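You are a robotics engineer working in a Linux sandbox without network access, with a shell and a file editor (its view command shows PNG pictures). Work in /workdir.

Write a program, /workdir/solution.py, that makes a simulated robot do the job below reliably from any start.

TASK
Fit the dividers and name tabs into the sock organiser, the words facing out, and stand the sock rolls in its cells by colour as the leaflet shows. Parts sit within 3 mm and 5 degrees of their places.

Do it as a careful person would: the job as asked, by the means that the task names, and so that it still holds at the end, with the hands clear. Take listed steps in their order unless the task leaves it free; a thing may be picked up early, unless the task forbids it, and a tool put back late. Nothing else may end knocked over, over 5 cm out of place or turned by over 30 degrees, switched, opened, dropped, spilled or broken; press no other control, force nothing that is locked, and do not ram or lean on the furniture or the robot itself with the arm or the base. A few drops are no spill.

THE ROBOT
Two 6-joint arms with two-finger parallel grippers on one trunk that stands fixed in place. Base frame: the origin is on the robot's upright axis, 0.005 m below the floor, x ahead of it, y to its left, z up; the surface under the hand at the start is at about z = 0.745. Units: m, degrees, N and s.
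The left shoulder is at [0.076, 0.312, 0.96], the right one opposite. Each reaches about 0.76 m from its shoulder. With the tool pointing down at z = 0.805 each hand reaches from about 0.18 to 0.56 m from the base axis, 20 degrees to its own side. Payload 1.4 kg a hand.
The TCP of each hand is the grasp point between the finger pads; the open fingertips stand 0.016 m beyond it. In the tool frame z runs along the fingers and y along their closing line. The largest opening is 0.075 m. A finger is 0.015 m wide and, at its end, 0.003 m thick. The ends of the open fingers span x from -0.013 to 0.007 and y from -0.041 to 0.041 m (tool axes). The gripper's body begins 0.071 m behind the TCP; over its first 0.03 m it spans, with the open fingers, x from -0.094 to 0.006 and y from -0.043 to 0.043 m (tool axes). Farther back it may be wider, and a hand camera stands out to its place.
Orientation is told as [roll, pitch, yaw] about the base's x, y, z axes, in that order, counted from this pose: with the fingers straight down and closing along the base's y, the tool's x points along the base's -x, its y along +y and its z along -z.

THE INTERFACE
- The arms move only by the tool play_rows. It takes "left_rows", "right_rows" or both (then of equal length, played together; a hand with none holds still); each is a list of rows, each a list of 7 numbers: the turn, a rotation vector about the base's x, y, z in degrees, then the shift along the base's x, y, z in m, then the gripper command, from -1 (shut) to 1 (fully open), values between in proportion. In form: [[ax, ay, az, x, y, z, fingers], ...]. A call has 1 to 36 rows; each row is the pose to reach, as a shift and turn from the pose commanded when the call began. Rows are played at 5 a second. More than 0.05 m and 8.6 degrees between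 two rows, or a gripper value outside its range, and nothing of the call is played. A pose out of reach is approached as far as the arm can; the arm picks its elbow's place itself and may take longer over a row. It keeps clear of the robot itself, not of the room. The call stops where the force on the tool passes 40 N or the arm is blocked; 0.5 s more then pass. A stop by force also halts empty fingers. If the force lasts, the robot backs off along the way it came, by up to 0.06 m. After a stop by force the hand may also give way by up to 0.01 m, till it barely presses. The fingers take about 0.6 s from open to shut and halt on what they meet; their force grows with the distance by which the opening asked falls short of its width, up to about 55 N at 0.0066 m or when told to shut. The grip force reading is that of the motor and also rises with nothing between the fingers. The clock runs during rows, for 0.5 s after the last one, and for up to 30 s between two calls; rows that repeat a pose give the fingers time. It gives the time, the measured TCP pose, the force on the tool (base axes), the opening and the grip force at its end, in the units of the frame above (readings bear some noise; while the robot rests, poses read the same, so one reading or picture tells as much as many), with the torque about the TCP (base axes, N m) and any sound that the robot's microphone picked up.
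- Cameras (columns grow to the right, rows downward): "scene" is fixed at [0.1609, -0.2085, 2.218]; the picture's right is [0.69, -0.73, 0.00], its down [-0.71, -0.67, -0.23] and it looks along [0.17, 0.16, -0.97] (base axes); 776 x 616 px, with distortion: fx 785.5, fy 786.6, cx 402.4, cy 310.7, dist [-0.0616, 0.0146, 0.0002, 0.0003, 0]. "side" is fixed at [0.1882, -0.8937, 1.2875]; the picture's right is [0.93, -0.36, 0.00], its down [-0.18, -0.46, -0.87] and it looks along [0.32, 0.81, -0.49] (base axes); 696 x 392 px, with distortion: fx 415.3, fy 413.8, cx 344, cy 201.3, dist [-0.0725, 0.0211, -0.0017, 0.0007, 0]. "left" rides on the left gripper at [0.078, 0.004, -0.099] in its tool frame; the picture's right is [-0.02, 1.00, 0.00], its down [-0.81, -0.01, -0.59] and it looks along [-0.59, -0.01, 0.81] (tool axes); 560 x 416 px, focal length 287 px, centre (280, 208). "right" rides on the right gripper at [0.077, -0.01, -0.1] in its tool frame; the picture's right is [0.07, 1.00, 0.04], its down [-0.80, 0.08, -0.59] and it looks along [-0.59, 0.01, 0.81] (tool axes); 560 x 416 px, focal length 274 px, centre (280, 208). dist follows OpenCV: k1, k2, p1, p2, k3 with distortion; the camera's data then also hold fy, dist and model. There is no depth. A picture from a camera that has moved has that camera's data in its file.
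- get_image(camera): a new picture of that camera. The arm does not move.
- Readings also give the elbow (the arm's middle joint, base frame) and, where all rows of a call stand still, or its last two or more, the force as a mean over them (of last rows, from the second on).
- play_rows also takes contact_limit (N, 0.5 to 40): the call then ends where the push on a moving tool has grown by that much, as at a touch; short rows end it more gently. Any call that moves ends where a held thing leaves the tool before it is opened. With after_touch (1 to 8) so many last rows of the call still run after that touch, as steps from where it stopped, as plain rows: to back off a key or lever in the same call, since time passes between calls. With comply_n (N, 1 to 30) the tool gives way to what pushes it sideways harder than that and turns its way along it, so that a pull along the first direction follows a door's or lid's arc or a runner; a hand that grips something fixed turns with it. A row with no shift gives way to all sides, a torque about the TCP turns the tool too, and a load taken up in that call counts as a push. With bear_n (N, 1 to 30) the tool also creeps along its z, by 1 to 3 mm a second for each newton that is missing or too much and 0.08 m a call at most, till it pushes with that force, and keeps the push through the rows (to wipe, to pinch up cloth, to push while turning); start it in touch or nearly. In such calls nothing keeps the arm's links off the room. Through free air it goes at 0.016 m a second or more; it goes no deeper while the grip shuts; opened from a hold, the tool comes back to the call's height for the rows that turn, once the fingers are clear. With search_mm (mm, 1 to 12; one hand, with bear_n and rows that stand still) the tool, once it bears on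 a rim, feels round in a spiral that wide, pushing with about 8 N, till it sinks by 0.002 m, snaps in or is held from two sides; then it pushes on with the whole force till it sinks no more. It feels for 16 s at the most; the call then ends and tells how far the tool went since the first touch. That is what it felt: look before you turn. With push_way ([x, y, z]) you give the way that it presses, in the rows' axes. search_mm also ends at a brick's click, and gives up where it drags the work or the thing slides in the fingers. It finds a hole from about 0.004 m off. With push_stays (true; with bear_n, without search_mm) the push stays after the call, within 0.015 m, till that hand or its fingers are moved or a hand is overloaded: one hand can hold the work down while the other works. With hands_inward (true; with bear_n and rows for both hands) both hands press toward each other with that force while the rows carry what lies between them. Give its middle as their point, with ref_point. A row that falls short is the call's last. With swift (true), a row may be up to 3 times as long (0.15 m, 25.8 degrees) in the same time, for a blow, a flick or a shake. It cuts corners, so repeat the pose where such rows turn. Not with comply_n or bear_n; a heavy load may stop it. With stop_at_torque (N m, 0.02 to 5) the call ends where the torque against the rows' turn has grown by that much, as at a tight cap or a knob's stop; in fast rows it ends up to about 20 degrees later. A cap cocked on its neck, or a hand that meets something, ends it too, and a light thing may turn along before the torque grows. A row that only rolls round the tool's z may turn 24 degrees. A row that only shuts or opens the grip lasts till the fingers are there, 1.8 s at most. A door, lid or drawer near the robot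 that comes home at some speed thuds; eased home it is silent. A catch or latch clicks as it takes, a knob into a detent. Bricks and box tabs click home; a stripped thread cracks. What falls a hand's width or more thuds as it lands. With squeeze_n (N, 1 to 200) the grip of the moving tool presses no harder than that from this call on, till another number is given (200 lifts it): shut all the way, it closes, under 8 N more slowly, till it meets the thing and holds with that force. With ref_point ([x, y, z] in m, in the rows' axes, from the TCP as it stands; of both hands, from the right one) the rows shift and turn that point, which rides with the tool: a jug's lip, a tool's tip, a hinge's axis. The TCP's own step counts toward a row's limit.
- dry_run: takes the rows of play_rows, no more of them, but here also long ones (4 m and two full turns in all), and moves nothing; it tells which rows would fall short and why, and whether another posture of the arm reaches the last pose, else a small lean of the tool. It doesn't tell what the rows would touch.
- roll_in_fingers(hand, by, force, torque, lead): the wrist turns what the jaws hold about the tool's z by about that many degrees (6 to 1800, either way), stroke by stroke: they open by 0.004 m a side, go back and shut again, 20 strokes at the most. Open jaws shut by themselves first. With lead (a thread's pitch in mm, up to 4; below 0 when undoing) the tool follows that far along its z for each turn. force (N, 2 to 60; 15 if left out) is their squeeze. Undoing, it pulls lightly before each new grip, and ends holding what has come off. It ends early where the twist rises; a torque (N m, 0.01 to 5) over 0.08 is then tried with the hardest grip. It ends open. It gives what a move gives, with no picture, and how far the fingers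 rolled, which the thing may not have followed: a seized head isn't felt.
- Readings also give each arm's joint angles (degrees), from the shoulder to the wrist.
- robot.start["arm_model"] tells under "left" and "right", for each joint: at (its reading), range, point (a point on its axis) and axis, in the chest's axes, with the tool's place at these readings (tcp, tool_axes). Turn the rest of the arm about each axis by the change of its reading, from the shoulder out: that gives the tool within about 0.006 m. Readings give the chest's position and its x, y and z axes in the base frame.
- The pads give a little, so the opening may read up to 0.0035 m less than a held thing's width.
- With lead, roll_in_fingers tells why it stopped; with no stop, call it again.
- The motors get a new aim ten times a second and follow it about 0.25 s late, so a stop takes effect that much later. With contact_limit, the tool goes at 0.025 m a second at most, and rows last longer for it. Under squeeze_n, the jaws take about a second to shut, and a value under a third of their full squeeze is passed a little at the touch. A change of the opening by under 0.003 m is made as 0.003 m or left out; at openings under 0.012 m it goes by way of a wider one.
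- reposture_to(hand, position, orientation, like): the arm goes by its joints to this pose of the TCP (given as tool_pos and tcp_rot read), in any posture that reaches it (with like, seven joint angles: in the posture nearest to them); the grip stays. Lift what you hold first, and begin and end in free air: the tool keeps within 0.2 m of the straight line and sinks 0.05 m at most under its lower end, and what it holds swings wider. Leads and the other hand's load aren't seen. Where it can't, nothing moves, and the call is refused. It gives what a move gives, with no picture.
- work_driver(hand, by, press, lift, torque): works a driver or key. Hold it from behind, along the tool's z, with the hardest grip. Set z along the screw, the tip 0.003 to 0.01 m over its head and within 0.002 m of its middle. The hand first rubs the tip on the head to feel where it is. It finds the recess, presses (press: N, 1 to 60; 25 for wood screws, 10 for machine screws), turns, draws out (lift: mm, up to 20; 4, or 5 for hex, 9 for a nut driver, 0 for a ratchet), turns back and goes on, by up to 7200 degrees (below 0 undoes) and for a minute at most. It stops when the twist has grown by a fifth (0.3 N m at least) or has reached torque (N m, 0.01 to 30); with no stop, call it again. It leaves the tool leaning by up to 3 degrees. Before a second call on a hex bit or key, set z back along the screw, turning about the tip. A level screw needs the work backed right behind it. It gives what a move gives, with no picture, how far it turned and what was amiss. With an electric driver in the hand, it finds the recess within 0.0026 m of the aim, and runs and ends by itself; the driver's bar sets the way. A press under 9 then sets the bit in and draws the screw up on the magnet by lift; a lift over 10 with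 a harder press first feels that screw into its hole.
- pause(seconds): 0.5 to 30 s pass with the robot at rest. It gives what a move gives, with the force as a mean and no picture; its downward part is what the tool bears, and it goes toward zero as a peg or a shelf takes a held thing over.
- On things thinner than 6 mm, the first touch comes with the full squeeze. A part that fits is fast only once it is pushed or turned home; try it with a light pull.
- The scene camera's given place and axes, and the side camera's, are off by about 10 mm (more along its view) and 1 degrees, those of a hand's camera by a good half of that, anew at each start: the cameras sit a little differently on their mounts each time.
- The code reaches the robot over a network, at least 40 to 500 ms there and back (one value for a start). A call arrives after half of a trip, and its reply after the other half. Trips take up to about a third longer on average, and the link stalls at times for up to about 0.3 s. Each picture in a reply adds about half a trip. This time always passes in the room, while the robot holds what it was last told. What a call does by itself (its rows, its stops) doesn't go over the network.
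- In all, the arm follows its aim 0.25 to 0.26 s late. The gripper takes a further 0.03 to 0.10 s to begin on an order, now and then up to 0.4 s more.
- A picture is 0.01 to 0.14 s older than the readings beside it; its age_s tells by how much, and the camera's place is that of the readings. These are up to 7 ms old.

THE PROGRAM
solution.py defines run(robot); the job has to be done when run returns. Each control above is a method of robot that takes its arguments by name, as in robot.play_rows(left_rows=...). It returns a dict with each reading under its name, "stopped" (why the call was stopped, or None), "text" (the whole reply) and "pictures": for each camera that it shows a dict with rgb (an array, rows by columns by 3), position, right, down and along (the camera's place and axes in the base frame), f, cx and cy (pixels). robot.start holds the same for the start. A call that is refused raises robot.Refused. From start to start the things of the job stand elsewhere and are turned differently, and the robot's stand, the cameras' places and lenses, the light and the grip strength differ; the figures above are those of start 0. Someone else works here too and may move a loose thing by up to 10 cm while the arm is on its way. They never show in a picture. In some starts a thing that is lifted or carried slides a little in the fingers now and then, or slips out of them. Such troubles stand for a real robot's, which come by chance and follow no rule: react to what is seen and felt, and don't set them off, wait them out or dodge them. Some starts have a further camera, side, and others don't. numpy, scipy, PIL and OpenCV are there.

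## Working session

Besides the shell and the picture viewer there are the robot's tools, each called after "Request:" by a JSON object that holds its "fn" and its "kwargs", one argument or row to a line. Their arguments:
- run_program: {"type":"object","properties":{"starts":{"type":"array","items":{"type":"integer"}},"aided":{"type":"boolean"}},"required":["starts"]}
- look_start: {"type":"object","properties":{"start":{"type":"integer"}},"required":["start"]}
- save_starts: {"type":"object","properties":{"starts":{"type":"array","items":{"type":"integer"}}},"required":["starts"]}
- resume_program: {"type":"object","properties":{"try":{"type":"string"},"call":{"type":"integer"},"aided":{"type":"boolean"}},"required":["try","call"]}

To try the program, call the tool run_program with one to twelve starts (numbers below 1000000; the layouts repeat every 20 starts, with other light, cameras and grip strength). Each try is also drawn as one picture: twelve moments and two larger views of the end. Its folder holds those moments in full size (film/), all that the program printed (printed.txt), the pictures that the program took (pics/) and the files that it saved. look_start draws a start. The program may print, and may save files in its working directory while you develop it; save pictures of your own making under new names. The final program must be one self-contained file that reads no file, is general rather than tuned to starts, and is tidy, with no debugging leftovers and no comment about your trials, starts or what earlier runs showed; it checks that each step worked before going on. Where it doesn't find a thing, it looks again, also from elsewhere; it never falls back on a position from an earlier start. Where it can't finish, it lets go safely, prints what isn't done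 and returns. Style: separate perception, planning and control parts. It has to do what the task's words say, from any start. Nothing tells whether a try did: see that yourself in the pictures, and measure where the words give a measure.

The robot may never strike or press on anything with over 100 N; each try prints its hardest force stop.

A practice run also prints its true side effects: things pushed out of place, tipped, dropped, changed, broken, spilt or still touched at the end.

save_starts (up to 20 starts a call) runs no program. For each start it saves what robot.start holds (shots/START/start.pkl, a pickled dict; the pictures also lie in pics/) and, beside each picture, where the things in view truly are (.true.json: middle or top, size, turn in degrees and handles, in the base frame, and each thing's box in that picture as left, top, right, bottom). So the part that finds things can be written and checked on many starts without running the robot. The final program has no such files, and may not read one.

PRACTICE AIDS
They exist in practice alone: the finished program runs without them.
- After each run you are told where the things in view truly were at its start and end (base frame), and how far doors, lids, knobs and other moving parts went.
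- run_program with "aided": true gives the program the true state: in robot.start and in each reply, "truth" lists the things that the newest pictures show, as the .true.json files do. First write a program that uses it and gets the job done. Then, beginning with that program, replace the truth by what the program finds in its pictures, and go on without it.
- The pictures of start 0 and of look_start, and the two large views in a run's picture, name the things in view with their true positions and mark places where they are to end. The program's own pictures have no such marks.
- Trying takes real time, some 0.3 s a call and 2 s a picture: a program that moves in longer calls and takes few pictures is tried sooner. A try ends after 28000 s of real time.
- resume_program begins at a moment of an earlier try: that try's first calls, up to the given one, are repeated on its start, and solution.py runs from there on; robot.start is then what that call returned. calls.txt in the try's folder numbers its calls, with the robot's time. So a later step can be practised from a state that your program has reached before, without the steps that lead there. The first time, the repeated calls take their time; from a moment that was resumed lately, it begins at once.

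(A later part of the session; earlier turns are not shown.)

```bash
cd /workdir && cat src/j_goal.py src/k_arm.py src/l_crew.py
```

```text
STOCK = {"short divider": (0, -0.22, 0), "long divider": (0, -0.3, 0), "name tab": (0, -0.41, 0), "sock roll": (0.05, 0.3, 0)}


@dataclass(eq=False)
class Slot:
    """One place that the leaflet shows, in the organiser's frame."""
    kind: str
    shape: Shape
    pose: np.ndarray
    colour: str
    where: str

    def __str__(self):
        return f"{self.colour} {self.kind} {self.where}".strip()


def leaflet():
    """The leaflet's slots in the order of its steps."""
    columns = (("left", PITCH), ("middle", 0.0), ("right", -PITCH))
    slots = [Slot("short divider", SHORT_DIVIDER, level(x * MM, 0, 0.03, np.pi / 2), "", f"in the {name} grooves")
             for name, x in zip(("far", "middle", "near"), ROW_GAPS[::-1])]
    slots += [Slot("long divider", LONG_DIVIDER, level(0, y * MM, 0.03, 0), "", f"in the {name} grooves")
              for name, y in zip(("left", "right"), COLUMN_GAPS[::-1])]
    slots += [Slot("name tab", TAB, level(-0.1355, y * MM, 0.0437, -np.pi / 2), colour, f"before the {name} column")
              for colour, (name, y) in zip(("yellow", "orange", "green"), columns)]
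    for (name, y), far, near in zip(columns, ("blue", "red", "teal"), ("yellow", "white", "pink")):
        slots += [Slot("sock roll", ROLL, level((1.5 - row) * PITCH * MM, y * MM, 0.039, 0), colour,
                       f"in row {row + 1} of the {name} column") for row, colour in enumerate((far, far, near, near))]
    return slots


def perches():
    """The poses in which a tab hangs on one of the tray's posts."""
    return [level(x * MM, y * MM, 0.0174, s * np.pi / 2) for x, y in POSTS for s in (-1, 1)]


def racks():
    """The poses in which a divider stands in one of the tray's racks."""
    return [level(0, y * MM, 0.022, 0) for y in RACKS]


class Scene:
    """What is known of the things on the table. A part that isn't found has the pose near which it is expected."""

    def __init__(self, slots):
        self.tray, self.organiser = Thing("tray", TRAY, pose()), Thing("organiser", ORGANISER, pose())
        self.parts = [Thing(slot.kind, slot.shape, pose(STOCK[slot.kind]), slot.colour, found=False) for slot in slots]
        self._ground, self._hunch = (None, None), self.organiser.pose

    def standing(self, *but):
        return [thing for thing in [self.tray, self.organiser] + self.parts if thing.found and thing not in but]

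    def missing(self, *shapes):
        return [part for part in self.parts if not part.found and (not shapes or part.shape in shapes)]

    def contents(self):
        return [part for part in self.parts if part.found and covers(self.organiser, part.pose[:3, 3])]

    def ground(self, *but):
        things = self.standing(*but)
        state = np.array([thing.pose for thing in things]).tobytes()
        if self._ground[0] != state:
            self._ground = (state, Ground(things))
        return self._ground[1]

    def move_organiser(self, seen):
        """Takes in a sighting of the organiser; tells whether it, with all that is in it, now counts as moved.

        A small shift has to be seen several times.
        """
        self._hunch = place = blend(self._hunch, seen, 1 if ORGANISER.travel(self._hunch, seen) > 3 * MM else 0.25)
        if ORGANISER.travel(self.organiser.pose, place) < 1.2 * MM:
            return False
        log("!! organiser moved", between(self.organiser.pose, place) / np.repeat([MM, DEG], 3))
        change = place @ inv(self.organiser.pose)
        for thing in self.contents() + [self.organiser]:
            thing.pose = change @ thing.pose
        return True

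    def strike_off(self, parts, views):
        """Counts those of the parts as missing that are gone from their places in some close views; gives them."""
        gone = [part for part in parts
                if part.found and is_gone(part, [view for view in views if gap(view.pose, part.pose)[0] < 0.32], self.standing())]
        for part in gone:
            log("!! gone", part, (part.pose[:3, 3] / MM).round())
            part.found = False
        return gone


# =============================================================================
# Control: the arms
# =============================================================================

class Setback(Exception):
    """A step didn't go as planned; the job looks again and makes a new plan."""


@contextlib.contextmanager
def tolerated():
    """Reports a setback and goes on."""
    try:
        yield
    except Setback as setback:
        print(f"Setback: {setback}.")


class Arm:
    """Moves one arm by its joints' readings and tells where its tool truly is."""

    ROWS_PER_CALL = 36
    SLACK = 0.15 * DEG
    FRICTION = np.radians([0.16, 0.45, 0.18, 0.25, 0.26, 0.2])

    def __init__(self, robot, side):
        self.robot, self.side, self.reply = robot, side, robot.start
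        self.kinematics = Kinematics(robot.start, side)
        self.calibration = None
        self.q = self.aim = self.kinematics.inverse(self.read_tool)[0]
        self.play, self.droop = np.zeros(6), np.zeros(3)
        self.grip = self.opening
        self.load, self.held = None, None

    def __str__(self):
        return f"{self.side} hand"

    def reading(self, name):
        return self.reply[f"{self.side}_{name}"]

    @property
    def read_tool(self):
        turn = Rotation.from_euler("xyz", self.reading("tcp_rot"), degrees=True).as_matrix()
        return pose(self.reading("tool_pos"), turn @ TOOL_DOWN)

    @property
    def tool(self):
        return self.calibration.tool(self.q, self.play)

    @property
    def opening(self):
        return self.reading("width")

    def hand(self):
        return hand_parts(self.tool, self.opening)

    def links(self):
        return arm_parts(self.calibration.frames(self.q), self.tool @ self.calibration.seat)

    def _note(self, reply):
        self.reply = reply
        coarse = self.kinematics.from_reading(self.reading("joint angles"))
        tools = self.kinematics.forward(coarse + np.vstack([np.zeros(6), np.eye(6)]) * 0.1 * DEG)
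        scale = np.repeat([0.1 * MM, 0.1 * DEG], 3)
        change = (between(tools[0], tools[1:]) / scale).T
        fine = np.linalg.solve(change.T @ change + 0.3 * np.eye(6), change.T @ (between(tools[0], self.read_tool) / scale))
        q = coarse + fine * 0.1 * DEG
        self.q, self.play = q, np.clip(self.play + (q - self.q) / self.SLACK, -1, 1)

    def send(self, aims, **options):
        """Plays one row for each joint vector; gives the reason if the call was stopped."""
        aims = np.atleast_2d(aims)
        for first in range(0, len(aims), self.ROWS_PER_CALL):
            batch = aims[first:first + self.ROWS_PER_CALL]
            start, tools = self.kinematics.forward(self.aim), self.kinematics.forward(batch)
            rows = np.c_[rotvec(tools[:, :3, :3] @ start[:3, :3].T) / DEG, tools[:, :3, 3] - start[:3, 3],
                         np.full(len(batch), np.clip(2 * self.grip / WIDEST - 1, -1, 1))]
            try:
                self._note(self.robot.play_rows(**{f"{self.side}_rows": rows.tolist()}, **options))
            except self.robot.Refused as refusal:
                return str(refusal)
            self.aim, reason = batch[-1], self.reply["stopped"]
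            if reason or "out of reach" in self.reply["text"]:
                log("!!", reason, [line for line in self.reply["text"].splitlines() if "reach" in line or "sound" in line], (batch[[0, -1]] / DEG).round())
                distance, angle = gap(tools[-1], self.read_tool)
                self._take_up_slack()
                if reason or distance > 0.01 or angle > 2 * DEG:
                    return reason or "it fell short"
        return None

    def _take_up_slack(self):
        """After a stop the commanded pose is unknown; this makes it the pose that the tool has."""
        self.aim = self.q
        try:
            self._note(self.robot.reposture_to(hand=self.side, position=list(self.reading("tool_pos")),
                                               orientation=list(self.reading("tcp_rot")), like=list(self.reading("joint angles"))))
        except self.robot.Refused:
            self.droop = np.zeros(3)
        log("!! resync", (self.q - self.aim) / DEG, self.reply["text"][:12])

    def run(self, aims, **options):
        reason = self.send(aims, **options)
        if reason:
            raise Setback(f"the {self} was stopped: {reason}")

    def paced(self, way, step=0.03, turn=7 * DEG):
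        """Joint vectors along a way, so close together that the tool keeps to these steps."""
        way = np.vstack([self.aim, way])
        fine = np.concatenate([np.linspace(a, b, 40, endpoint=False) for a, b in zip(way, way[1:])] + [way[-1:]])
        tools = self.kinematics.forward(fine)
        distances, angles = gap(tools[:-1], tools[1:])
        joints = np.abs(np.diff(fine, axis=0)).max(axis=1)
        clock = np.r_[0, np.cumsum(np.max([distances / step, angles / turn, joints / turn], axis=0) + 1e-9)]
        ticks = np.linspace(0, clock[-1], int(np.ceil(clock[-1])) + 1)[1:]
        return np.stack([np.interp(ticks, clock, joint) for joint in fine.T], axis=1)

    def glide(self, tool, step=0.02):
        """Moves the tool straight to a pose, leading each joint by its friction and play."""
        distance, angle = gap(self.tool, tool)
        line = blend(self.tool, tool, np.linspace(0, 1, int(max(distance / step, angle / (5 * DEG))) + 2))
        q, room = self.calibration.joints(shifted(line, self.droop))
        if room[1:].min() < 0.3 * DEG:
            raise Setback(f"the {self} can't reach that far")
        way = np.tanh(2 * np.diff(q, axis=0) / self.FRICTION)
        play = np.clip(self.play + 2 * way, -1, 1) * self.calibration.values[Calibration.PLAY]
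        self.run(q[1:] + way * self.FRICTION - play)

    def withdraw(self, tool):
        """Goes straight back up to a free pose, also if a stop breaks the way."""
        for _ in range(3):
            with tolerated():
                return self.glide(tool, 0.012)

    def miss(self, tool):
        """How far the tool, or the farthest end of its load, is from a pose: sideways and upward."""
        points = np.zeros((1, 3)) if self.load is None else apply(self.held, self.load.shape.corners)
        offsets = apply(self.tool, points) - apply(tool, points)
        return np.hypot(offsets[:, 0], offsets[:, 1]).max(), self.tool[2, 3] - tool[2, 3]

    def settle(self, tool, sideways, upward, tries=6):
        """Corrects the tool in free air till it is within these distances of a pose."""
        for _ in range(tries):
            aside, above = self.miss(tool)
            if aside < sideways and abs(above) < upward:
                break
            self.glide(tool)
            self.droop = np.clip(self.droop + 0.2 * (tool - self.tool)[:3, 3], -3 * MM, 3 * MM)
        log("   settle", _, (np.array(self.miss(tool)) / MM).round(1), (self.droop / MM).round(1))

    def set_grip(self, opening, **options):
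        self.grip = opening
        self.run(self.aim, **options)


class Crew:
    """Both arms and the cameras: gets about and looks."""

    PARKED = np.radians([80, 7, 7, -14, 0, 0])

    def __init__(self, robot, scene):
        self.robot, self.scene = robot, scene
        self.arms = [Arm(robot, "left"), Arm(robot, "right")]
        self.rng = np.random.default_rng(0)
        self.fixed_pose = None

    def other(self, arm):
        return self.arms[arm is self.arms[0]]

    def space(self, arm):
        other = self.other(arm)
        return Space(arm.calibration, self.scene.ground(arm.load), arm_balls(other.calibration.frames(other.q)))

    def parking(self, arm):
        return self.PARKED * (np.sign(arm.kinematics.foot[1]), 1, 1, 1, 1, 1)

    def travel(self, arm, goal, insist=True):
        """Brings an arm, and what it holds, through free air to a posture; the other arm makes way if it must."""
        space = self.space(arm)
        gate = space.gate(arm.tool)
        if gate is not None:
            arm.glide(gate)
        load = np.zeros((0, 3)) if arm.load is None else apply(arm.held, arm.load.shape.skin(0.008))
        way = space.route(arm.q, goal, max(arm.grip, arm.opening), load, self.rng)
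        if way is not None:
            arm.run(arm.paced(way))
        elif insist:
            self.park(self.other(arm), insist=False)
            self.travel(arm, goal, insist=False)
        else:
            raise Setback(f"there is no free way for the {arm}")

    def park(self, arm, insist=True):
        if np.abs(arm.q - self.parking(arm)).max() > 2 * DEG:
            self.travel(arm, self.parking(arm), insist)

    def reach(self, arm, tool):
        """Brings a tool through free air to a pose."""
        gate = self.space(arm).gate(tool)
        self.travel(arm, arm.calibration.joints(tool if gate is None else gate)[0])
        if gate is not None:
            arm.glide(tool)

    def take_view(self, arm, target, distances, rating, space=None):
        """Brings a camera to the best rated of the free viewpoints of a target; tells whether there was one."""
        space = space or self.space(arm)
        q, cameras = space.viewpoints(target, distances, self.rng)
        apart = np.flatnonzero(space.arm_clearance(q[:600]) > 0.025)[:250]
        if not len(apart):
            return False
        q, cameras = q[apart], cameras[apart]
        order = np.argsort(0.04 * np.abs(q - arm.q).max(axis=1) - rating(q, cameras))
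        goal = space.first_clear(q[order], WIDEST, 0.018 + 1.5 * arm.calibration.doubt)
        way = None if goal is None else self.space(arm).route(arm.q, goal, WIDEST, np.zeros((0, 3)), self.rng)
        if way is not None:
            arm.grip = WIDEST
            arm.run(arm.paced(way))
        return way is not None

    def picture(self, camera):
        return View(self.robot.get_image(camera=camera)["pictures"][camera])

    def overview(self):
        view = self.picture("scene")
        view.pose = self.fixed_pose
        view.blocked = view.silhouette([part for arm in self.arms for part in arm.hand() + arm.links()], 5)
        keep("scene", view, org=self.scene.organiser.pose, parts=[(t.kind, t.colour, t.pose) for t in self.scene.parts if t.found])
        return view

    def look(self, arm):
        """A located picture from a hand's camera; the arm's calibration learns from it."""
        view, other, scene = self.picture(arm.side), self.other(arm), self.scene
        expected, covariance = arm.calibration.camera(arm.q, arm.play)
        view.pose = expected
        view.blocked = (view.silhouette(arm.hand(), 4 if len(arm.calibration.pictures) > 4 else 16)
                        | view.silhouette(other.hand(), 4) | view.silhouette(other.links(), 6))
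        for last in (False, False, True):
            for carrier in self.arms:
                if carrier.load:
                    carrier.load.pose = carrier.tool @ carrier.held
            view.pose = expected
            fit = locate_hand_camera(view, covariance, [scene.tray, scene.organiser], scene.standing())
            located = view.pose
            if last or not scene.move_organiser(self._organiser_in(view, fit, expected, covariance)):
                break
        share, count = fit.support()
        log("      look", len(KEPT), arm.side, round(share, 2), round(count), np.array([fit.support(t) for t in scene.standing()[:2]]).ravel(), (between(expected, located) / np.repeat([MM, DEG], 3)).round(2))
        view.pose = expected
        if share > 0.38 and count > 40:
            view.pose = located
            arm.calibration.learn_picture(arm.q, arm.play, located, 6 * fit.covariance[view])
        keep("look", view, side=arm.side, first=(arm.calibration.first_foot, arm.calibration.first_seat), q=arm.q, play=arm.play, aim=arm.aim, tool=arm.tool, opening=arm.opening, cov=6 * fit.covariance[view], share=share, count=count, org=scene.organiser.pose, parts=[(t.kind, t.colour, t.pose) for t in self.scene.parts if t.found], t=arm.reply['t'])
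        return view

    def _organiser_in(self, view, fit, expected, covariance):
        """Where a hand camera's view puts the organiser; if it doesn't agree with the tray at all, the overview is asked."""
        scene, landmarks, before = self.scene, [self.scene.tray, self.scene.organiser], self.scene.organiser.pose
        if min(map(fit.merit, landmarks)) < -3:
            place = find_organiser(scene.organiser, [self.overview()], scene.standing())
            if ORGANISER.travel(before, place) > 3 * MM:
                return place
        refine({view: (expected, 4 * covariance), scene.organiser: (before, spread(0.7, 0.7, 0.01, 0.001, 0.001, 0.25))},
               [(view, thing) for thing in landmarks], scene.standing(), (3, 1.5), 4)
        place, scene.organiser.pose = scene.organiser.pose, before
        return place

    def set_up(self):
        """Brings the arms out of the fixed cameras' way, and finds the tray and the organiser."""
        for arm in self.arms:
            arm.send(arm.paced(self.parking(arm)))
        for _ in range(4):
            view = self.picture("scene")
            if locate_fixed_camera(view, self.scene.tray) > Fit.CLUTTER:
                break
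        else:
            raise Setback("the tray isn't seen")
        self.fixed_pose = view.pose
        self.scene.move_organiser(find_organiser(self.scene.organiser, [view], []))
        base = level(0, 0, 0, heading(view.pose @ inv(view.told)))
        base = shifted(base, view.pose[:3, 3] - apply(base, view.told[:3, 3]))
        for arm in self.arms:
            arm.calibration = Calibration(arm.kinematics, base, inv(arm.read_tool) @ self.picture(arm.side).told)

    def calibrate(self, arm):
        """Learns an arm's true geometry from unlike views of the tray; the first is taken with the tool pointing down."""
        calibration = arm.calibration

        def rating(q, _):
            return 0.08 * calibration.worth(q) if calibration.pictures else -calibration.tool(q)[:, 2, 2]

        for turn in range(20):
            target = np.array([-0.02, np.sign(arm.kinematics.foot[1]) * 0.06 * (turn % 3), 0.075])
            if self.take_view(arm, target, (0.2, 0.3) if len(calibration.pictures) < 2 else (0.14, 0.28), rating):
                self.look(arm)
            if len(calibration.pictures) >= 8:
                return self.park(arm)
        raise Setback(f"the camera of the {arm} doesn't find the tray")

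    def lay_down(self, arm):
        """Lowers a load, turned as it is, onto the lowest spot within reach, and lets it go there."""
        part, space = arm.load, self.space(arm)
        skin = apply(pose(rotation=arm.tool[:3, :3]) @ arm.held, part.shape.skin(0.006))
        points = np.concatenate([skin, finger_points()[0] @ arm.tool[:3, :3].T])
        spots = lattice(np.arange(-0.12, 0.13, 0.02), np.arange(-0.38, 0.39, 0.02), [0.0])
        spots[:, 2] = (space.ground.height(spots[:, None] + points) - points[:, 2]).max(axis=1) + 2 * MM
        tools = pose(spots[np.argsort(spots[:, 2])], arm.tool[:3, :3])
        usable = (arm.calibration.joints(tools)[1] > Space.LEAST_ROOM) & (space.body_clearance(tools) > 0)
        hover = arm.tool
        for tool in tools[usable][:1]:
            with tolerated():
                self.reach(arm, shifted(tool, 0.07 * Z))
                hover = arm.tool
                arm.glide(tool, 0.007)
        arm.load, part.found, part.pose = None, False, pose(arm.tool[:3, 3] * (1, 1, 0))
        arm.set_grip(min(arm.opening + 0.012, WIDEST))
        arm.withdraw(hover)
```

```bash
cd /workdir && cat src/l_scout.py src/m_move.py src/n_job.py; cat dev.py
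```

```text
class Scout:
    """Finds the parts whose places aren't known, with pictures taken while nothing else is being moved."""

    def __init__(self, crew):
        self.crew, self.scene, self.views = crew, crew.scene, []
        for arm in crew.arms:
            crew.park(arm)
        self.overview = crew.overview()
        place = find_organiser(self.scene.organiser, [self.overview], self.scene.standing())
        if ORGANISER.travel(self.scene.organiser.pose, place) > 3 * MM:
            self.scene.move_organiser(place)

    def close_views(self, thing, count):
        """Views that show a thing well from unlike directions; new ones are taken as needed."""
        top = np.r_[thing.pose[:2, 3], max(apply(thing.pose, thing.shape.corners)[:, 2].max(), 0.03)]
        for attempt in range(count + 1):
            views, rays = [], np.zeros((0, 3))
            for view in sorted(self.views, key=lambda view: gap(view.pose, thing.pose)[0]):
                ray = view.pose[:3, 3] - top
                framed = view.shows(view.project(apply(thing.pose, thing.shape.skin(0.01)))).mean() > 0.8
                if framed and np.linalg.norm(ray) < 0.3 + thing.shape.radius and np.all(rays @ unit(ray) < np.cos(25 * DEG)):
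                    views, rays = views + [view], np.vstack([rays, unit(ray)])
            if len(views) >= count or attempt == count or not self._add_view(top, rays):
                return views[:4]

    def _add_view(self, target, rays):
        def rating(_, cameras):
            toward = cameras[:, :3, 3] - target
            return 0.5 * np.minimum(unit(toward)[:, 2], 0.75) - (unit(toward) @ rays.T).max(axis=1, initial=0.4) - np.linalg.norm(toward, axis=1)

        for arm in self.crew.arms[::1 if target[1] > 0 else -1]:
            if self.crew.take_view(arm, target, (0.18, 0.27), rating):
                self.views.append(self.crew.look(arm))
                return True
        return False

    def find_missing(self, thorough):
        """Looks for the parts near where they are expected or, if thorough, everywhere and however they may lie."""
        for shapes, count in (((ROLL,), 2), ((LONG_DIVIDER, SHORT_DIVIDER), 2), ((TAB,), 3)):
            if self.scene.missing(*shapes):
                self._hunt(shapes, count + thorough, thorough)
        for shape in (ROLL, TAB):
            self._share_out_colours([part for part in self.scene.parts if part.shape is shape])

    def _hunt(self, shapes, count, thorough):
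        scene, shape, found = self.scene, shapes[-1], {}
        for part in scene.missing(*shapes):
            self.close_views(part, count)
        scene.strike_off(scene.parts, self.views)
        wanted = scene.missing(*shapes)
        charts = [Chart(view, scene.standing()) for view in self.views[-5:] + [self.overview]]
        spots, radius = np.array([part.pose[:3, 3] for part in wanted]), 1.0 if thorough else 0.16 + 0.012 * len(wanted)
        for lead in leads(shape, lying_turns(shape, thorough), charts, spots, radius, scene.organiser, len(wanted) + 5):
            views = self.close_views(Thing("", shape, lead), count) + [self.overview]
            if len(views) > 1:
                thing, trust = pin_down(shape, lead, views, scene.standing() + list(found))
                log("   pinned", len(views), round(trust, 2), round(thing.shape.radius / MM), (thing.pose[:3, 3] / MM).round(1), (rotvec(thing.pose[:3, :3]) / DEG).round())
                if trust > PLAUSIBLE:
                    found[thing] = views
            if len(found) == len(wanted):
                break
        while found:
            thing, views = found.popitem()
            scenery = scene.standing() + list(found)
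            if len(shapes) > 1:
                thing, _ = pin_down(thing.shape, thing.pose, views, scenery)
                log("   again", round(_, 2), round(thing.shape.radius / MM), (thing.pose[:3, 3] / MM).round(1), (rotvec(thing.pose[:3, :3]) / DEG).round())
            for part in scene.missing(thing.shape)[:1]:
                part.pose, part.tint, part.found = thing.pose, tint(thing, views, scenery), True

    @staticmethod
    def _share_out_colours(parts):
        """Names the colours of the parts that are found so that they fit best all together; the others get the rest."""
        found = [part for part in parts if part.found]
        misfits = np.reshape([off_colour(seen.tint, part) ** 2 for seen in found for part in parts], (-1, len(parts)))
        order = list(linear_sum_assignment(misfits)[1])
        names = [parts[k].colour for k in order + [k for k in range(len(parts)) if k not in order]]
        for part, name in zip(sorted(parts, key=lambda part: not part.found), names):
            part.colour = name
        log("   tints", ' '.join(f"{p.colour}:{np.angle(p.tint) / DEG:.0f}/{abs(p.tint):.2f}" for p in found))


# =============================================================================
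# Control: taking a part and setting it down
# =============================================================================

class Transfer:
    """One move of one part, watched by the other hand's camera."""

    AT_REST = [spread(1.5, 1.5, 0.5, 0.4, 0.4, 1.5), spread(7, 7, 1, 2, 2, 10)]
    IN_HAND = [spread(1, 0.7, 1, 0.7, 1, 0.7), spread(10, 0.7, 8, 1, 15, 1), spread(35, 2, 15, 5, 40, 5)]
    LET_GO = [spread(2, 2, 0.4, 0.25, 0.25, 1.5), spread(4, 4, 8, 8, 8, 8)]
    HELD_UP = 4 * MM

    def __init__(self, crew, part, move):
        self.crew, self.scene, self.part, self.move = crew, crew.scene, part, move
        self.arm, self.watcher, self.ways = move.arm, crew.other(move.arm), handling(part.shape)

    def run(self, wary):
        """Carries out the move; a wary one begins only if the part's neighbours are still in their places."""
        arm, move = self.arm, self.move
        arm.grip = move.take.opening
        self.crew.reach(arm, move.take.hover)
        self._post_watcher([move.take.tool, move.take.hover], move.leave, inv(move.grip))
        self._take(self._check_part(wary))
        origin = self.part.pose
        try:
            self._deliver(move.place, move.leave)
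        finally:
            if arm.load and self._holds(afresh=True):
                self._put_aside(origin)

    def _post_watcher(self, stops, stance, held):
        """Puts the idle hand where it sees the part come to its place and is out of the working arm's way."""
        calibration = self.arm.calibration
        stops = calibration.joints(np.array(stops + [stance.hover, stance.tool]))[0]
        way = np.concatenate([np.linspace(a, b, 6) for a, b in zip(stops, stops[1:])])
        space = Space(self.watcher.calibration, self.scene.ground(), arm_balls(calibration.frames(way)).reshape(-1, 3))
        points = apply(stance.hover @ held, self.part.shape.skin(0.01))
        target, points, hand = points.mean(axis=0), points[::len(points) // 30 + 1], hand_parts(stance.hover, self.move.width)

        def rating(_, cameras):
            eyes = cameras[:, :3, 3]
            seen = [1 - np.any([h.shape.hides(apply(inv(h.pose), eye), apply(inv(h.pose), points)) for h in hand], axis=0).mean()
                    for eye in eyes]
            rays, distances = unit(eyes - target), np.linalg.norm(eyes - target, axis=1)
            return seen * (0.4 + abs(rays @ stance.tool[:3, 1])) * np.minimum(rays[:, 2] / 0.6, 1) * 0.3 / distances

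        if not self.crew.take_view(self.watcher, target, (0.22, 0.42), rating, space):
            self.crew.park(self.watcher, insist=False)

    def _views(self):
        """Pictures from the working hand and, if the part is before its camera, from the other."""
        ahead = apply(inv(self.watcher.tool @ self.watcher.calibration.seat), self.arm.tool[:3, 3])
        return [self.crew.look(arm) for arm in [self.arm] + [self.watcher] * bool(unit(ahead)[2] > 0.75 and ahead[2] < 0.5)]

    def _check_part(self, wary):
        """Looks at the part from above; gives the stance for taking it where it now lies."""
        part, stance, planned, organiser = self.part, self.move.take, self.part.pose, self.scene.organiser.pose
        view = self.crew.look(self.arm)
        if self.scene.organiser.pose is not organiser:
            raise Setback("the organiser has shifted")
        if track(part, [view], self.scene.standing(), pose(part.pose[:3, 3]), self.AT_REST) < PLAUSIBLE - 0.08 * (not wary):
            part.found = False
            raise Setback(f"the {part} is no longer where it was")
        if part.shape.travel(planned, part.pose) > 6 * MM:
            raise Setback(f"the {part} has shifted")
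        neighbours = [other for other in self.scene.parts if other is not part and gap(other.pose, part.pose)[0] < 0.17]
        if wary and self.scene.strike_off(neighbours, [view]):
            raise Setback(f"something near the {part} is no longer where it was")
        change = part.pose @ inv(planned)
        return Stance(stance.cost, change @ stance.tool, stance.opening, change @ stance.hover)

    def _lower(self, tool):
        """Goes down in short steps, which the soft arm can't press hard; tells whether nothing held it up."""
        arm = self.arm
        top = shifted(tool, unit(Z - tool[2, 1] * tool[:3, 1]) * max(arm.miss(tool)[1], 0) / np.hypot(*tool[:2, 1]))
        for stage in blend(top, tool, np.linspace(0, 1, int(gap(top, tool)[0] / 0.013) + 2)[1:]):
            arm.glide(stage, 0.007)
            log("   stage", (np.array(arm.miss(stage)) / MM).round(1), arm.reading("force"))
            if arm.miss(stage)[0] > 2 * MM or arm.miss(stage)[1] > self.HELD_UP:
                arm.glide(shifted(stage, -MM * Z))
            if arm.miss(stage)[1] > self.HELD_UP:
                log("!! held up", (np.array(arm.miss(stage)) / MM).round(1), arm.miss(tool)[1] / MM)
                return False
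        return True

    def _open(self, opening):
        """Opens the fingers, but takes them back from whatever they press on."""
        self.arm.set_grip(opening)
        if self.arm.opening < opening - 2 * MM:
            log("!! jam", opening, self.arm.opening)
            self.arm.set_grip(self.arm.opening - MM)

    def _take(self, stance):
        arm, part, tool = self.arm, self.part, stance.tool
        depth = apply(part.pose, part.shape.corners)[:, 2].max() - apply(tool, finger_points()[0])[:, 2].min()
        try:
            arm.settle(blend(tool, stance.hover, min((depth + 0.008) / self.ways.lift, 1)), MM, 2 * MM)
            part.found = False
            if not self._lower(tool):
                raise Setback(f"the fingers met something on their way down to the {part}")
            arm.settle(tool, MM, MM, 4)
            arm.set_grip(0, squeeze_n=self.ways.squeeze)
            log("   shut", arm.opening, arm.reading("finger_force"), (np.array(arm.miss(tool)) / MM).round(1))
            if not 0.7 * self.move.width - 1.5 * MM < arm.opening < self.move.width + 3 * MM:
                self._open(stance.opening)
                raise Setback(f"the fingers didn't close on the {part} as they should")
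            held = inv(arm.tool) @ part.pose
            held = pose(rotation=turn_onto(held[:3, :3] @ (inv(part.pose) @ tool)[:3, 1], Y)) @ held
            arm.load, arm.held, part.found = part, shifted(held, -held[1, 3] * Y), True
        finally:
            arm.withdraw(stance.hover)

    def _holds(self, afresh=False):
        """Whether the part is still between the fingers; if not, it counts as missing below the hand."""
        if afresh:
            self.arm.send([self.arm.aim] * 5)
        if self.arm.opening < 0.4 * self.move.width:
            log("!! slipped", self.part, self.arm.opening, (self.arm.tool[:3, 3] / MM).round())
            self.arm.load, self.part.found, self.part.pose = None, False, pose(self.arm.tool[:3, 3] * (1, 1, 0))
        return self.arm.load is not None

    def _measure_load(self):
        """Sees how the part now sits in the fingers; tells whether it was seen."""
        if not self._holds():
            raise Setback(f"the {self.part} has left the fingers")
        arm, part, views = self.arm, self.part, self._views()
        tool = views[0].pose @ inv(arm.calibration.seat)
        part.pose = tool @ arm.held
        seen = track(part, views, self.scene.standing(), tool, self.IN_HAND) > Fit.CLUTTER
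        log("   load", seen, between(inv(arm.held), inv(part.pose) @ arm.tool) / np.repeat([MM, DEG], 3), arm.opening)
        if seen:
            arm.held = inv(arm.tool) @ part.pose
        return seen

    def _stance_at(self, place):
        """How the part, held as it is, is best set down at a place; turning the hand far has to pay."""
        arm, ways = self.arm, self.ways
        turns = gap(place @ ways.twins @ inv(arm.held), arm.tool)[1]
        near, free = (one_of(stances(self.crew.space(arm), ways, inv(arm.held)[None], np.array([self.move.width]), place,
                                     ways.releases + ways.makeshifts, twins), 0)
                      for twins in (ways.twins[turns == turns.min()], ways.twins))
        return near if near.cost <= free.cost + 1.5 else free

    def _approach(self, stance):
        distance, angle = gap(self.arm.tool, stance.hover)
        if distance > 0.03 or angle > 15 * DEG:
            self._post_watcher([self.arm.tool], stance, self.arm.held)
            self.crew.reach(self.arm, shifted(stance.hover, 6 * MM * Z))
        self.arm.settle(stance.hover, MM, 2 * MM)

    def _deliver(self, place, stance):
        """Brings the part over a place, aims till a further look agrees, and sets it down."""
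        arm, part = self.arm, self.part
        anchor = self.scene.organiser if covers(self.scene.organiser, place[:3, 3]) else self.scene.tray
        relative = inv(anchor.pose) @ place
        if not self._holds():
            raise Setback(f"the {part} has left the fingers")
        self.crew.reach(arm, shifted(stance.hover, 6 * MM * Z))
        for attempt in range(7):
            aimed, seen = stance.tool, self._measure_load()
            stance = self._stance_at(anchor.pose @ relative)
            change = part.shape.travel(aimed @ arm.held, stance.tool @ arm.held)
            log("   leave", np.array([stance.cost, change / MM, stance.opening / MM, (stance.tool @ arm.held - place)[2, 3] / MM]))
            if not np.isfinite(stance.cost):
                raise Setback(f"the {part} can't be set down as it now sits in the fingers")
            if not seen:
                self._post_watcher([arm.tool], stance, arm.held)
            self._approach(stance)
            if attempt and seen and change < (4 + attempt) * MM and self._set_down(stance):
                return self._check_placed(anchor.pose @ relative)
        raise Setback(f"the {part} doesn't go into its place")

    def _set_down(self, stance):
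        arm = self.arm
        try:
            if self._lower(stance.tool):
                arm.settle(stance.tool, 0.8 * MM, 1.5 * MM, 4 if self.part.colour else 1)
                arm.load, self.part.found = None, False
                self._open(stance.opening)
        finally:
            arm.withdraw(stance.hover)
        return arm.load is None

    def _check_placed(self, place):
        part = self.part
        part.pose, part.found = place, True
        views = self._views()
        part.found = track(part, views, self.scene.standing(), pose(part.pose[:3, 3]), self.LET_GO) > PLAUSIBLE - 0.04
        log("   placed", part.found, between(place, part.pose) / np.repeat([MM, DEG], 3))

    def _put_aside(self, origin):
        """Sets the part down where it came from or at a spare place, and at worst lets it go just above the tray."""
        places = [origin] + spare_places(self.part.shape, self.scene.ground(self.part), 3)
        options = sorted(((self._stance_at(place), place) for place in places), key=lambda option: option[0].cost)
        for stance, place in options[:4]:
            if self.arm.load and np.isfinite(stance.cost):
                with tolerated():
                    self._deliver(place, stance)
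        if self.arm.load:
            self.crew.lay_down(self.arm)


# =============================================================================
# Control: the job
# =============================================================================

class Job:
    """Works through the leaflet. A misplacement of 1 is the task's limit of 3 mm or 5 degrees."""

    TRIES = 12
    LIMIT = 0.95

    def __init__(self, robot):
        self.slots = leaflet()
        self.scene = Scene(self.slots)
        self.crew = Crew(robot, self.scene)

    def misplacement(self, part, slot):
        if not part.found or (part.shape, part.colour) != (slot.shape, slot.colour):
            return np.inf
        off = inv(self.scene.organiser.pose @ slot.pose) @ part.pose
        angle = np.arccos(min(abs(off[2, 2]), 1)) if part.shape is ROLL else gap(handling(part.shape).twins, off)[1].min()
        return max(np.linalg.norm(off[:3, 3]) / (3 * MM), angle / (5 * DEG))

    def shortfall(self, slot):
        return min(self.misplacement(part, slot) for part in self.scene.parts)

    def loose_parts(self, slot):
        """The parts that are found and don't fill any other slot."""
        return [part for part in self.scene.parts
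                if part.found and all(self.misplacement(part, other) > 3 for other in self.slots if other is not slot)]

    def planner(self, part, *without):
        ground = self.scene.ground(part, *without)
        return Planner(part, {arm: Space(arm.calibration, ground) for arm in self.crew.arms})

    def survey(self):
        for thorough in (False, True, True):
            if self.scene.missing():
                with tolerated():
                    Scout(self.crew).find_missing(thorough)

    def moves(self, slot, failures):
        """Parts and moves (or None) that lead toward filling a slot, the most useful first."""
        goal, loose = Thing("place", slot.shape, self.scene.organiser.pose @ slot.pose), self.loose_parts(slot)
        fitting = [part for part in loose if np.isfinite(self.misplacement(part, slot))]
        for part in loose:
            if any(covers(goal, point) for point in apply(part.pose, part.shape.skin(0.004))):
                if part in fitting:
                    fitting = [part]
                else:
                    yield part, self.planner(part).move_aside()
        for planner in sorted(map(self.planner, fitting), key=lambda planner: planner.effort):
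            planner.shun(failures)
            yield planner.part, planner.move_to(goal.pose)
        for part, other in itertools.product(fitting, loose):
            if other is not part and gap(part.pose, other.pose)[0] < 0.15 and self.planner(part, other).move_to(goal.pose):
                yield other, self.planner(other).move_aside()

    def fill(self, slot):
        """Brings a part to a slot, and again if it doesn't sit well; less is asked each time that it was set down there."""
        failures, asked = [], 0.6
        for _ in range(self.TRIES):
            if self.shortfall(slot) < min(asked, self.LIMIT):
                return
            log("==", slot, "t", self.crew.arms[0].reply["t"], round(self.shortfall(slot), 2), "cpu", round(time.process_time()))
            part, move = next(((part, move) for part, move in self.moves(slot, failures) if move), (None, None))
            if not move:
                return
            unseen = len(self.scene.missing())
            failures.append(move)
            with tolerated():
                Transfer(self.crew, part, move).run(wary=len(failures) < 3)
                failures.pop()
                asked += 0.1 * covers(self.scene.organiser, move.place[:3, 3])
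            if len(self.scene.missing()) > unseen:
                self.survey()

    def inspect(self):
        """Looks once more at all that is in the organiser."""
        scout = Scout(self.crew)
        for part in self.scene.contents():
            views = scout.close_views(part, 2) + [scout.overview]
            trust = track(part, views, self.scene.standing(), pose(part.pose[:3, 3]), Transfer.LET_GO)
            part.found = trust > Fit.CLUTTER
            log("inspect", part, len(views), round(trust, 2), round(min(self.misplacement(part, slot) for slot in self.slots), 2), (part.pose[:3, 3] / MM).round(1))
        self.survey()

    def work(self):
        self.crew.set_up()
        for arm in self.crew.arms:
            self.crew.calibrate(arm)
        self.survey()
        wanting = self.slots
        for limit in (0.75, self.LIMIT, self.LIMIT):
            for slot in wanting:
                self.fill(slot)
            with tolerated():
                self.inspect()
            wanting = [slot for slot in self.unfilled(limit) if not self.is_buried(slot)]
            if not wanting:
                break

    def unfilled(self, limit=LIMIT):
        return [slot for slot in self.slots if self.shortfall(slot) > limit]

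    def is_buried(self, slot):
        """Whether a slot is a short divider's that a long one already crosses."""
        return slot.shape is SHORT_DIVIDER and any(self.shortfall(other) < 3 for other in self.slots if other.shape is LONG_DIVIDER)

    def finish(self):
        for arm in self.crew.arms:
            if arm.calibration:
                with tolerated():
                    if arm.load:
                        self.crew.lay_down(arm)
                    self.crew.park(arm)
        for slot in self.unfilled():
            print(f"Not done: the {slot}.")
        if not self.unfilled():
            print("Done: the dividers, name tabs and sock rolls were all seen in their places.")


def run(robot):
    job = Job(robot)
    try:
        with tolerated():
            job.work()
    finally:
        job.finish()


import pickle,time
np.set_printoptions(precision=2,suppress=True,linewidth=170)
KEPT=[]
def log(*a): print(*a)
def keep(name,view,**more):
    KEPT.append(dict(name=name,picture=dict(rgb=view.rgb,f=view.focal[0],fy=view.focal[1],cx=view.centre[0]+.5,cy=view.centre[1]+.5,dist=view.dist,position=view.told[:3,3],right=view.told[:3,0],down=view.told[:3,1],along=view.told[:3,2]),pose=view.pose,blocked=np.packbits(view.blocked),**more))
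```

```bash
cd /workdir && ls runs | tail -15; cat brief.py mem.py t26.py t38.py lib1.py par.sh; nproc; free -m; df -h . | tail -1
```

```text
014_start17
016_start0
016_start1
016_start2
016_start3
017_start17
017_start2
018_start100
018_start101
018_start103
018_start104
018_start105
018_start106
018_start107
018_start108
# one line per transfer; plain successful roll/divider transfers are compressed
import sys,re,numpy as np,glob
num=lambda s:np.array(re.findall(r'-?\d+\.?\d*(?:e[-+]\d+)?|inf',s),float)
f1=lambda v:'['+' '.join(f'{x:.0f}' if abs(x)>=10 else f'{x:.1f}' for x in v)+']'
for f in sorted(sum([glob.glob(f'runs/{r}/printed.txt') for r in sys.argv[1:]],[])):
    B=open(f).read().split('\n== ');print('#####',f.split('/')[1],end='');plain=False
    for b in B:
        L=[l.strip() for l in b.split('\n') if l.strip()];ev=[];pl=None;odd=False
        for l in L:
            if l.startswith('plan'): pl=l;n=num(l);ev.append(f"{'L' if 'left hand' in l else 'R'} c{n[0]:.1f} {f1(n[2:5])}>{f1(n[5:8])} o{n[10]:.0f} t{n[12]:.0f}/{n[13]:.0f} d{n[14]:.0f}")
            elif l.startswith('placed'): p=num(l);ev.append(('' if 'True' in l else 'UNSEEN')+f1(p));odd|='False' in l or np.abs(p).max()>4
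            elif l.startswith('load') and ('False' in l or np.abs(num(l)[:6]).max()>4): ev.append('slid'+('?' if 'False' in l else '')+f1(num(l)[[0,2,4]]));odd=True
            elif l.startswith(('!!','Setback','Not done','Traceback','File')) or 'Error' in l:
                if 'resync' not in l: ev.append(re.sub(r'\s+',' ',re.sub(r'(\.\d\d)\d+',r'\1',l))[:130]);odd=True
        ins=[l for l in L if l.startswith('inspect')]
        if pl and not odd and 'tab' not in L[0] and len(ev)==2: print('' if plain else '\n ',L[0].split()[0][:3]+f'{np.linalg.norm(p[:3]):.1f}',end='');plain=True
        elif ev: print('\n ',' '.join(L[0].split()[:3]),'t%.0f'%num(L[0])[-3] if b is not B[0] else '','#%d'%num([l for l in L+['look 0'] if l.startswith('look')][0])[0],'; '.join(ev),end='');plain=False
        if ins: print('\n  inspect',[(l.split()[1],*map(float,num(l)[1:3])) for l in ins if num(l)[2]>.7 or num(l)[1]<.45],end='');plain=False
    print('\n ',[l[:12] for l in L if l.startswith(('Done','cpu'))])
import sys,runpy,resource
sys.argv=sys.argv[1:];runpy.run_path(sys.argv[0]);print('peak MB',resource.getrusage(0).ru_maxrss//1024)
from lib1 import *
import sol,sys
sol.log=lambda *a:None
R=pickle.load(open('v/rolls.pkl','rb'));TP=pickle.load(open('v/tabposes.pkl','rb'));rng=np.random.default_rng(0)
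only=os.environ.get('ONLY')
for i in map(int,sys.argv[1:]):
    W,th,cal=ideal(i);th+=[Thing('sock roll',ROLL,pose(p),c) for c,p in R[i]];t0=time.time()
    for t in truth(i):
        if 'tab' in t['name']:
            c=t['name'].split()[0];p=apply(inv(W),t['centre'])
            th.append(Thing('name tab',TAB,TP.get((i,c),pose(p,rot(Z*t['yaw']*DEG)@rot(-X*np.pi/2))),c))
    job=Job(FakeRobot(i));job.scene.parts=th[2:];line=''
    for arm in job.crew.arms: arm.calibration=cal[arm.side];arm.q=job.crew.parking(arm)
    for k,s in enumerate(job.slots):
        if only and k>7: break
        if only and k<5:
            [p for p in job.loose_parts(s) if p.shape is s.shape][0].pose=s.pose;continue
        txt=''
        for _ in range(5):
            part,m=next(((p,m) for p,m in job.moves(s,[]) if m),(None,None))
            if not m: txt+='FAIL';break
            sp=Space(m.arm.calibration,job.scene.ground(part));ends=[sp.calibration.joints(T if sp.gate(T) is None else sp.gate(T))[0] for T in(m.take.hover,shifted(m.leave.hover,.006*Z))]
            ok=sp.route(m.arm.q,ends[0],m.take.opening,np.zeros((0,3)),rng) is not None and sp.route(*ends,m.width,apply(inv(m.grip),part.shape.skin(.008)),rng) is not None
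            part.pose=m.place;done=job.shortfall(s)<.1;c=m.take.cost+m.leave.cost
            txt+=f"{m.arm.side[0]}{tilt(m.take.tool)}/{tilt(m.leave.tool)}{f':{c:.1f}' if c>3 else ''}{'' if ok else ' NOROUTE'}"+(f"d{(m.leave.tool@inv(m.grip)-m.place)[2,3]/MM:.0f}" if s.shape is TAB else '')+('' if done else '>') if k in(5,6,7) or c>4 or not ok or not done or txt else m.arm.side[0]
            if done: break
        line+=' '+txt+(' |' if k in(4,7) else '')
    print(i,W[:2,3],round(time.time()-t0),line,flush=True)
# replay the scouting on recorded views
from lib1 import *
import sys,sol
class FC:
    def __init__(s,L): s.scene=Scene(leaflet());s.arms=[];s.o=mkview([e for e in L if e['name']=='scene'][0])
    def overview(s): return s.o
for r in sys.argv[1:]:
    L=runlog(r+'/');c=FC(L);S=Scout(c);k=[e['name'] for e in L].index('scene');rest=[mkview(e) for e in L[k:] if e['name']=='look']
    def add(target,rays):
        if rest: S.views.append(rest.pop(0));return True
    S._add_view=add
    sol.log=lambda *a: print(*a) if 'pinned' in a[0] and (a[3]!=37 or a[2]<.5) else None
    print('==',r);t0=time.time();S.find_missing(False);print(round(time.time()-t0),[str(p) for p in c.scene.missing()])
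from lib0 import *
from sol import *
import time
def draw(v,things,scen=None,k=2,col=(0,255,0),sp=3):
    im=up(v.rgb,k)
    b=cv2.resize(v.blocked,im.shape[1::-1],interpolation=cv2.INTER_NEAREST);im[cv2.morphologyEx(b,cv2.MORPH_GRADIENT,np.ones((2,2)))>0]=(255,0,255)
    for t in things:
        s=Sighting(v,t,scen if scen is not None else things,sp)
        for x,y in (v.project(apply(t.pose,s.points))+.5)*k-.5: cv2.circle(im,(int(round(x)),int(round(y))),1 if k>=2 else 0,col,-1)
    return im
def true_world(i):
    o,R=org(i);W=pose(o,R)
    th=[Thing('tray',TRAY,pose()),Thing('organiser',ORGANISER,pose())]
    for t in truth(i):
        if 'div' in t['name']: th.append(Thing(t['name'],SHORT_DIVIDER if 'short' in t['name'] else LONG_DIVIDER,inv(W)@level(*t['centre'],t['yaw']*DEG)))
    return W,th
def mmdeg(d): return (np.asarray(d)/np.r_[MM,MM,MM,DEG,DEG,DEG]).round(2)
def mkview(e):
    p=e['picture'];v=View(p if p['rgb'].ndim==3 else dict(p,rgb=cv2.imdecode(p['rgb'],1)));v.pose=e['pose'];v.blocked=np.unpackbits(e['blocked'])[:v.blocked.size].reshape(v.blocked.shape);return v
def crop(v,p,mm=32,out=200,im=None,k=1):
    c=v.project(np.array([p]))[0];r=mm*MM*v.focal[0]/apply(inv(v.pose),p)[2]
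    s=out/2/r;im=v.rgb if im is None else im
    return cv2.warpAffine(im,np.array([[s/k,0,out/2-s*c[0]+s*(.5/k-.5)],[0,s/k,out/2-s*c[1]+s*(.5/k-.5)]]),(out,out),flags=cv2.INTER_CUBIC)
def cropdraw(v,p,things,scen,mm=32,out=200,col=(255,0,255)):
    im=crop(v,p,mm,out);c=v.project(np.array([p]))[0];s=out/2/(mm*MM*v.focal[0]/apply(inv(v.pose),p)[2])
    for t in things:
        S=Sighting(v,t,scen,2)
        for x,y in (v.project(apply(t.pose,S.points))-c)*s+out/2: cv2.circle(im,(int(round(x)),int(round(y))),1 if out>=260 else 0,col,-1)
    return im
def ideal(i):
    s=st(i);W,th=true_world(i);cal={}
    for side in('left','right'):
        c=Calibration(Kinematics(s,side),inv(W),inv(rd(s,side))@View(s['pictures'][side]).told);cal[side]=c
    return W,th,cal
def tilt(T): return round(float(np.arccos(np.clip(-T[2,2],-1,1))/DEG))
SH={'short divider':SHORT_DIVIDER,'long divider':LONG_DIVIDER,'name tab':TAB,'sock roll':ROLL}
def parts(e): return [Thing(k,SH[k],p,c) for k,c,p in e['parts']]
BASE=[Thing('tray',TRAY,pose()),Thing('organiser',ORGANISER,pose())]
class FakeRobot:
    class Refused(Exception): pass
    def __init__(s,i): s.start=st(i if os.path.exists(f'shots/{i}') else i%20)
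def state(run,n,L=None):
    """a Job as it was at picture n"""
    import sol
    L=L or runlog(run+'/');i=int(run.split('start')[1]);job=Job(FakeRobot(i));sc=job.scene;e=L[n]
    sc.organiser.pose=e['org']
    free=list(sc.parts)
    for k,c,p in e['parts']:
        t=[t for t in free if (t.kind,t.colour)==(k,c)][0];free.remove(t);t.pose=p;t.found=True
    W,th,cal=ideal(i if os.path.exists(f'shots/{i}') else i%20)
    for arm in job.crew.arms:
        c=arm.calibration=cal[arm.side];arm.q=job.crew.parking(arm)
        for x in L[:n+1]:
            if x.get('side')==arm.side:
                c.first_foot,c.first_seat=x.get('first',(c.first_foot,c.first_seat));arm.q=arm.aim=x['q'];arm.play=x['play'];arm.reply=dict(arm.reply,**{arm.side+'_width':x['opening']})
                if x['share']>.38 and x['count']>40: c.pictures.append((x['q'],x['play'],x['pose'],np.linalg.inv(x['cov']+c.SCATTER)))
        c._solve();c._solve()
    return job
#!/bin/bash
# usage: par.sh script "args1" "args2"
export OMP_NUM_THREADS=1 OPENBLAS_NUM_THREADS=1
python3 $1 $2 > v/o1.txt 2>&1 &
python3 $1 $3 > v/o2.txt 2>&1; wait; cat v/o1.txt v/o2.txt
2
               total        used        free      shared  buff/cache   available
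Mem:            3984         358        3331          13         523        3626
Swap:              0           0           0
/dev/vda        252G  5.6G   76G   7% /
```

```bash
cd /workdir && python3 brief.py '018_start103' | cut -c1-260
```

```text
##### 018_start103
  short divider in t180 #44 R c3.8 [0.0 -207 22]>[67 0.0 30] o14 t50/50 d0; slid[0.8 0.4 -4.6]; [0.4 -0.2 0.2 -0.2 0.0 -0.0]
  sho0.6 sho1.0 lon0.7 lon0.6
  yellow name tab t546 #79 R c1.3 [0.0 -390 18]>[-136 67 44] o35 t30/30 d0; [-0.8 -0.6 0.3 -0.0 -0.1 -0.5]
  orange name tab t596 #0 L cinf [85 -390 18]>[-136 0.0 44] o36 t179/179 d0
  green name tab t596 #86 R c2.3 [-133 -412 10]>[-136 -67 44] o56 t28/45 d6; slid[4.4 -4.5 -12]; !! held up [1.6 4.4] 4.41; [0.8 1.7 21 -18 0.2 1.7]
  green name tab t657 #95 L c1.3 [-134 -68 65]>[-136 -67 44] o35 t25/20 d0; Setback: the green name tab is no longer where it was.
  green name tab t920 #0 L cinf [316 -94 5.0]>[-136 -67 44] o36 t105/179 d0
  blu2.5 blu2.2 blu0.6 yel1.1
  yellow sock roll t1212 #160 L c2.1 [127 276 31]>[-100 67 39] o70 t33/34 d0; slid[-3.8 -4.1 3.2]; [1.1 -1.7 0.0 0.1 0.2 0.0]
  red2.1 red1.2 red2.2 red0.6 whi1.5 whi1.1 tea3.3 tea0.6 tea1.3 pin0.4 pin1.3
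  inspect [('short', 0.76, 1.34), ('blue', 0.57, 0.71)]
  orange name tab t2073 #0 L cinf [85 -390 18]>[-136 0.0 44] o36 t179/179 d0
  green name tab t2073 #242 L cinf [316 -94 5.0]>[-136 -67 44] o36 t105/179 d0
  inspect [('short', 0.81, 2.59), ('short', 0.77, 3.77), ('short', 0.83, 1.17), ('blue', 0.63, 0.79)]
  orange name tab t2130 #0 L cinf [85 -390 18]>[-136 0.0 44] o36 t179/179 d0
  green name tab t2130 #251 L cinf [316 -94 5.0]>[-136 -67 44] o36 t105/179 d0; Not done: the short divider in the far grooves.; Not done: the short divider in the middle grooves.; Not done: the short divider in the near grooves.; Not done: the orange name tab
  inspect [('short', 0.93, 2.59), ('short', 0.93, 2.04), ('short', 0.92, 1.17), ('blue', 0.65, 0.83)]
  ['cpu 336.3687']
```

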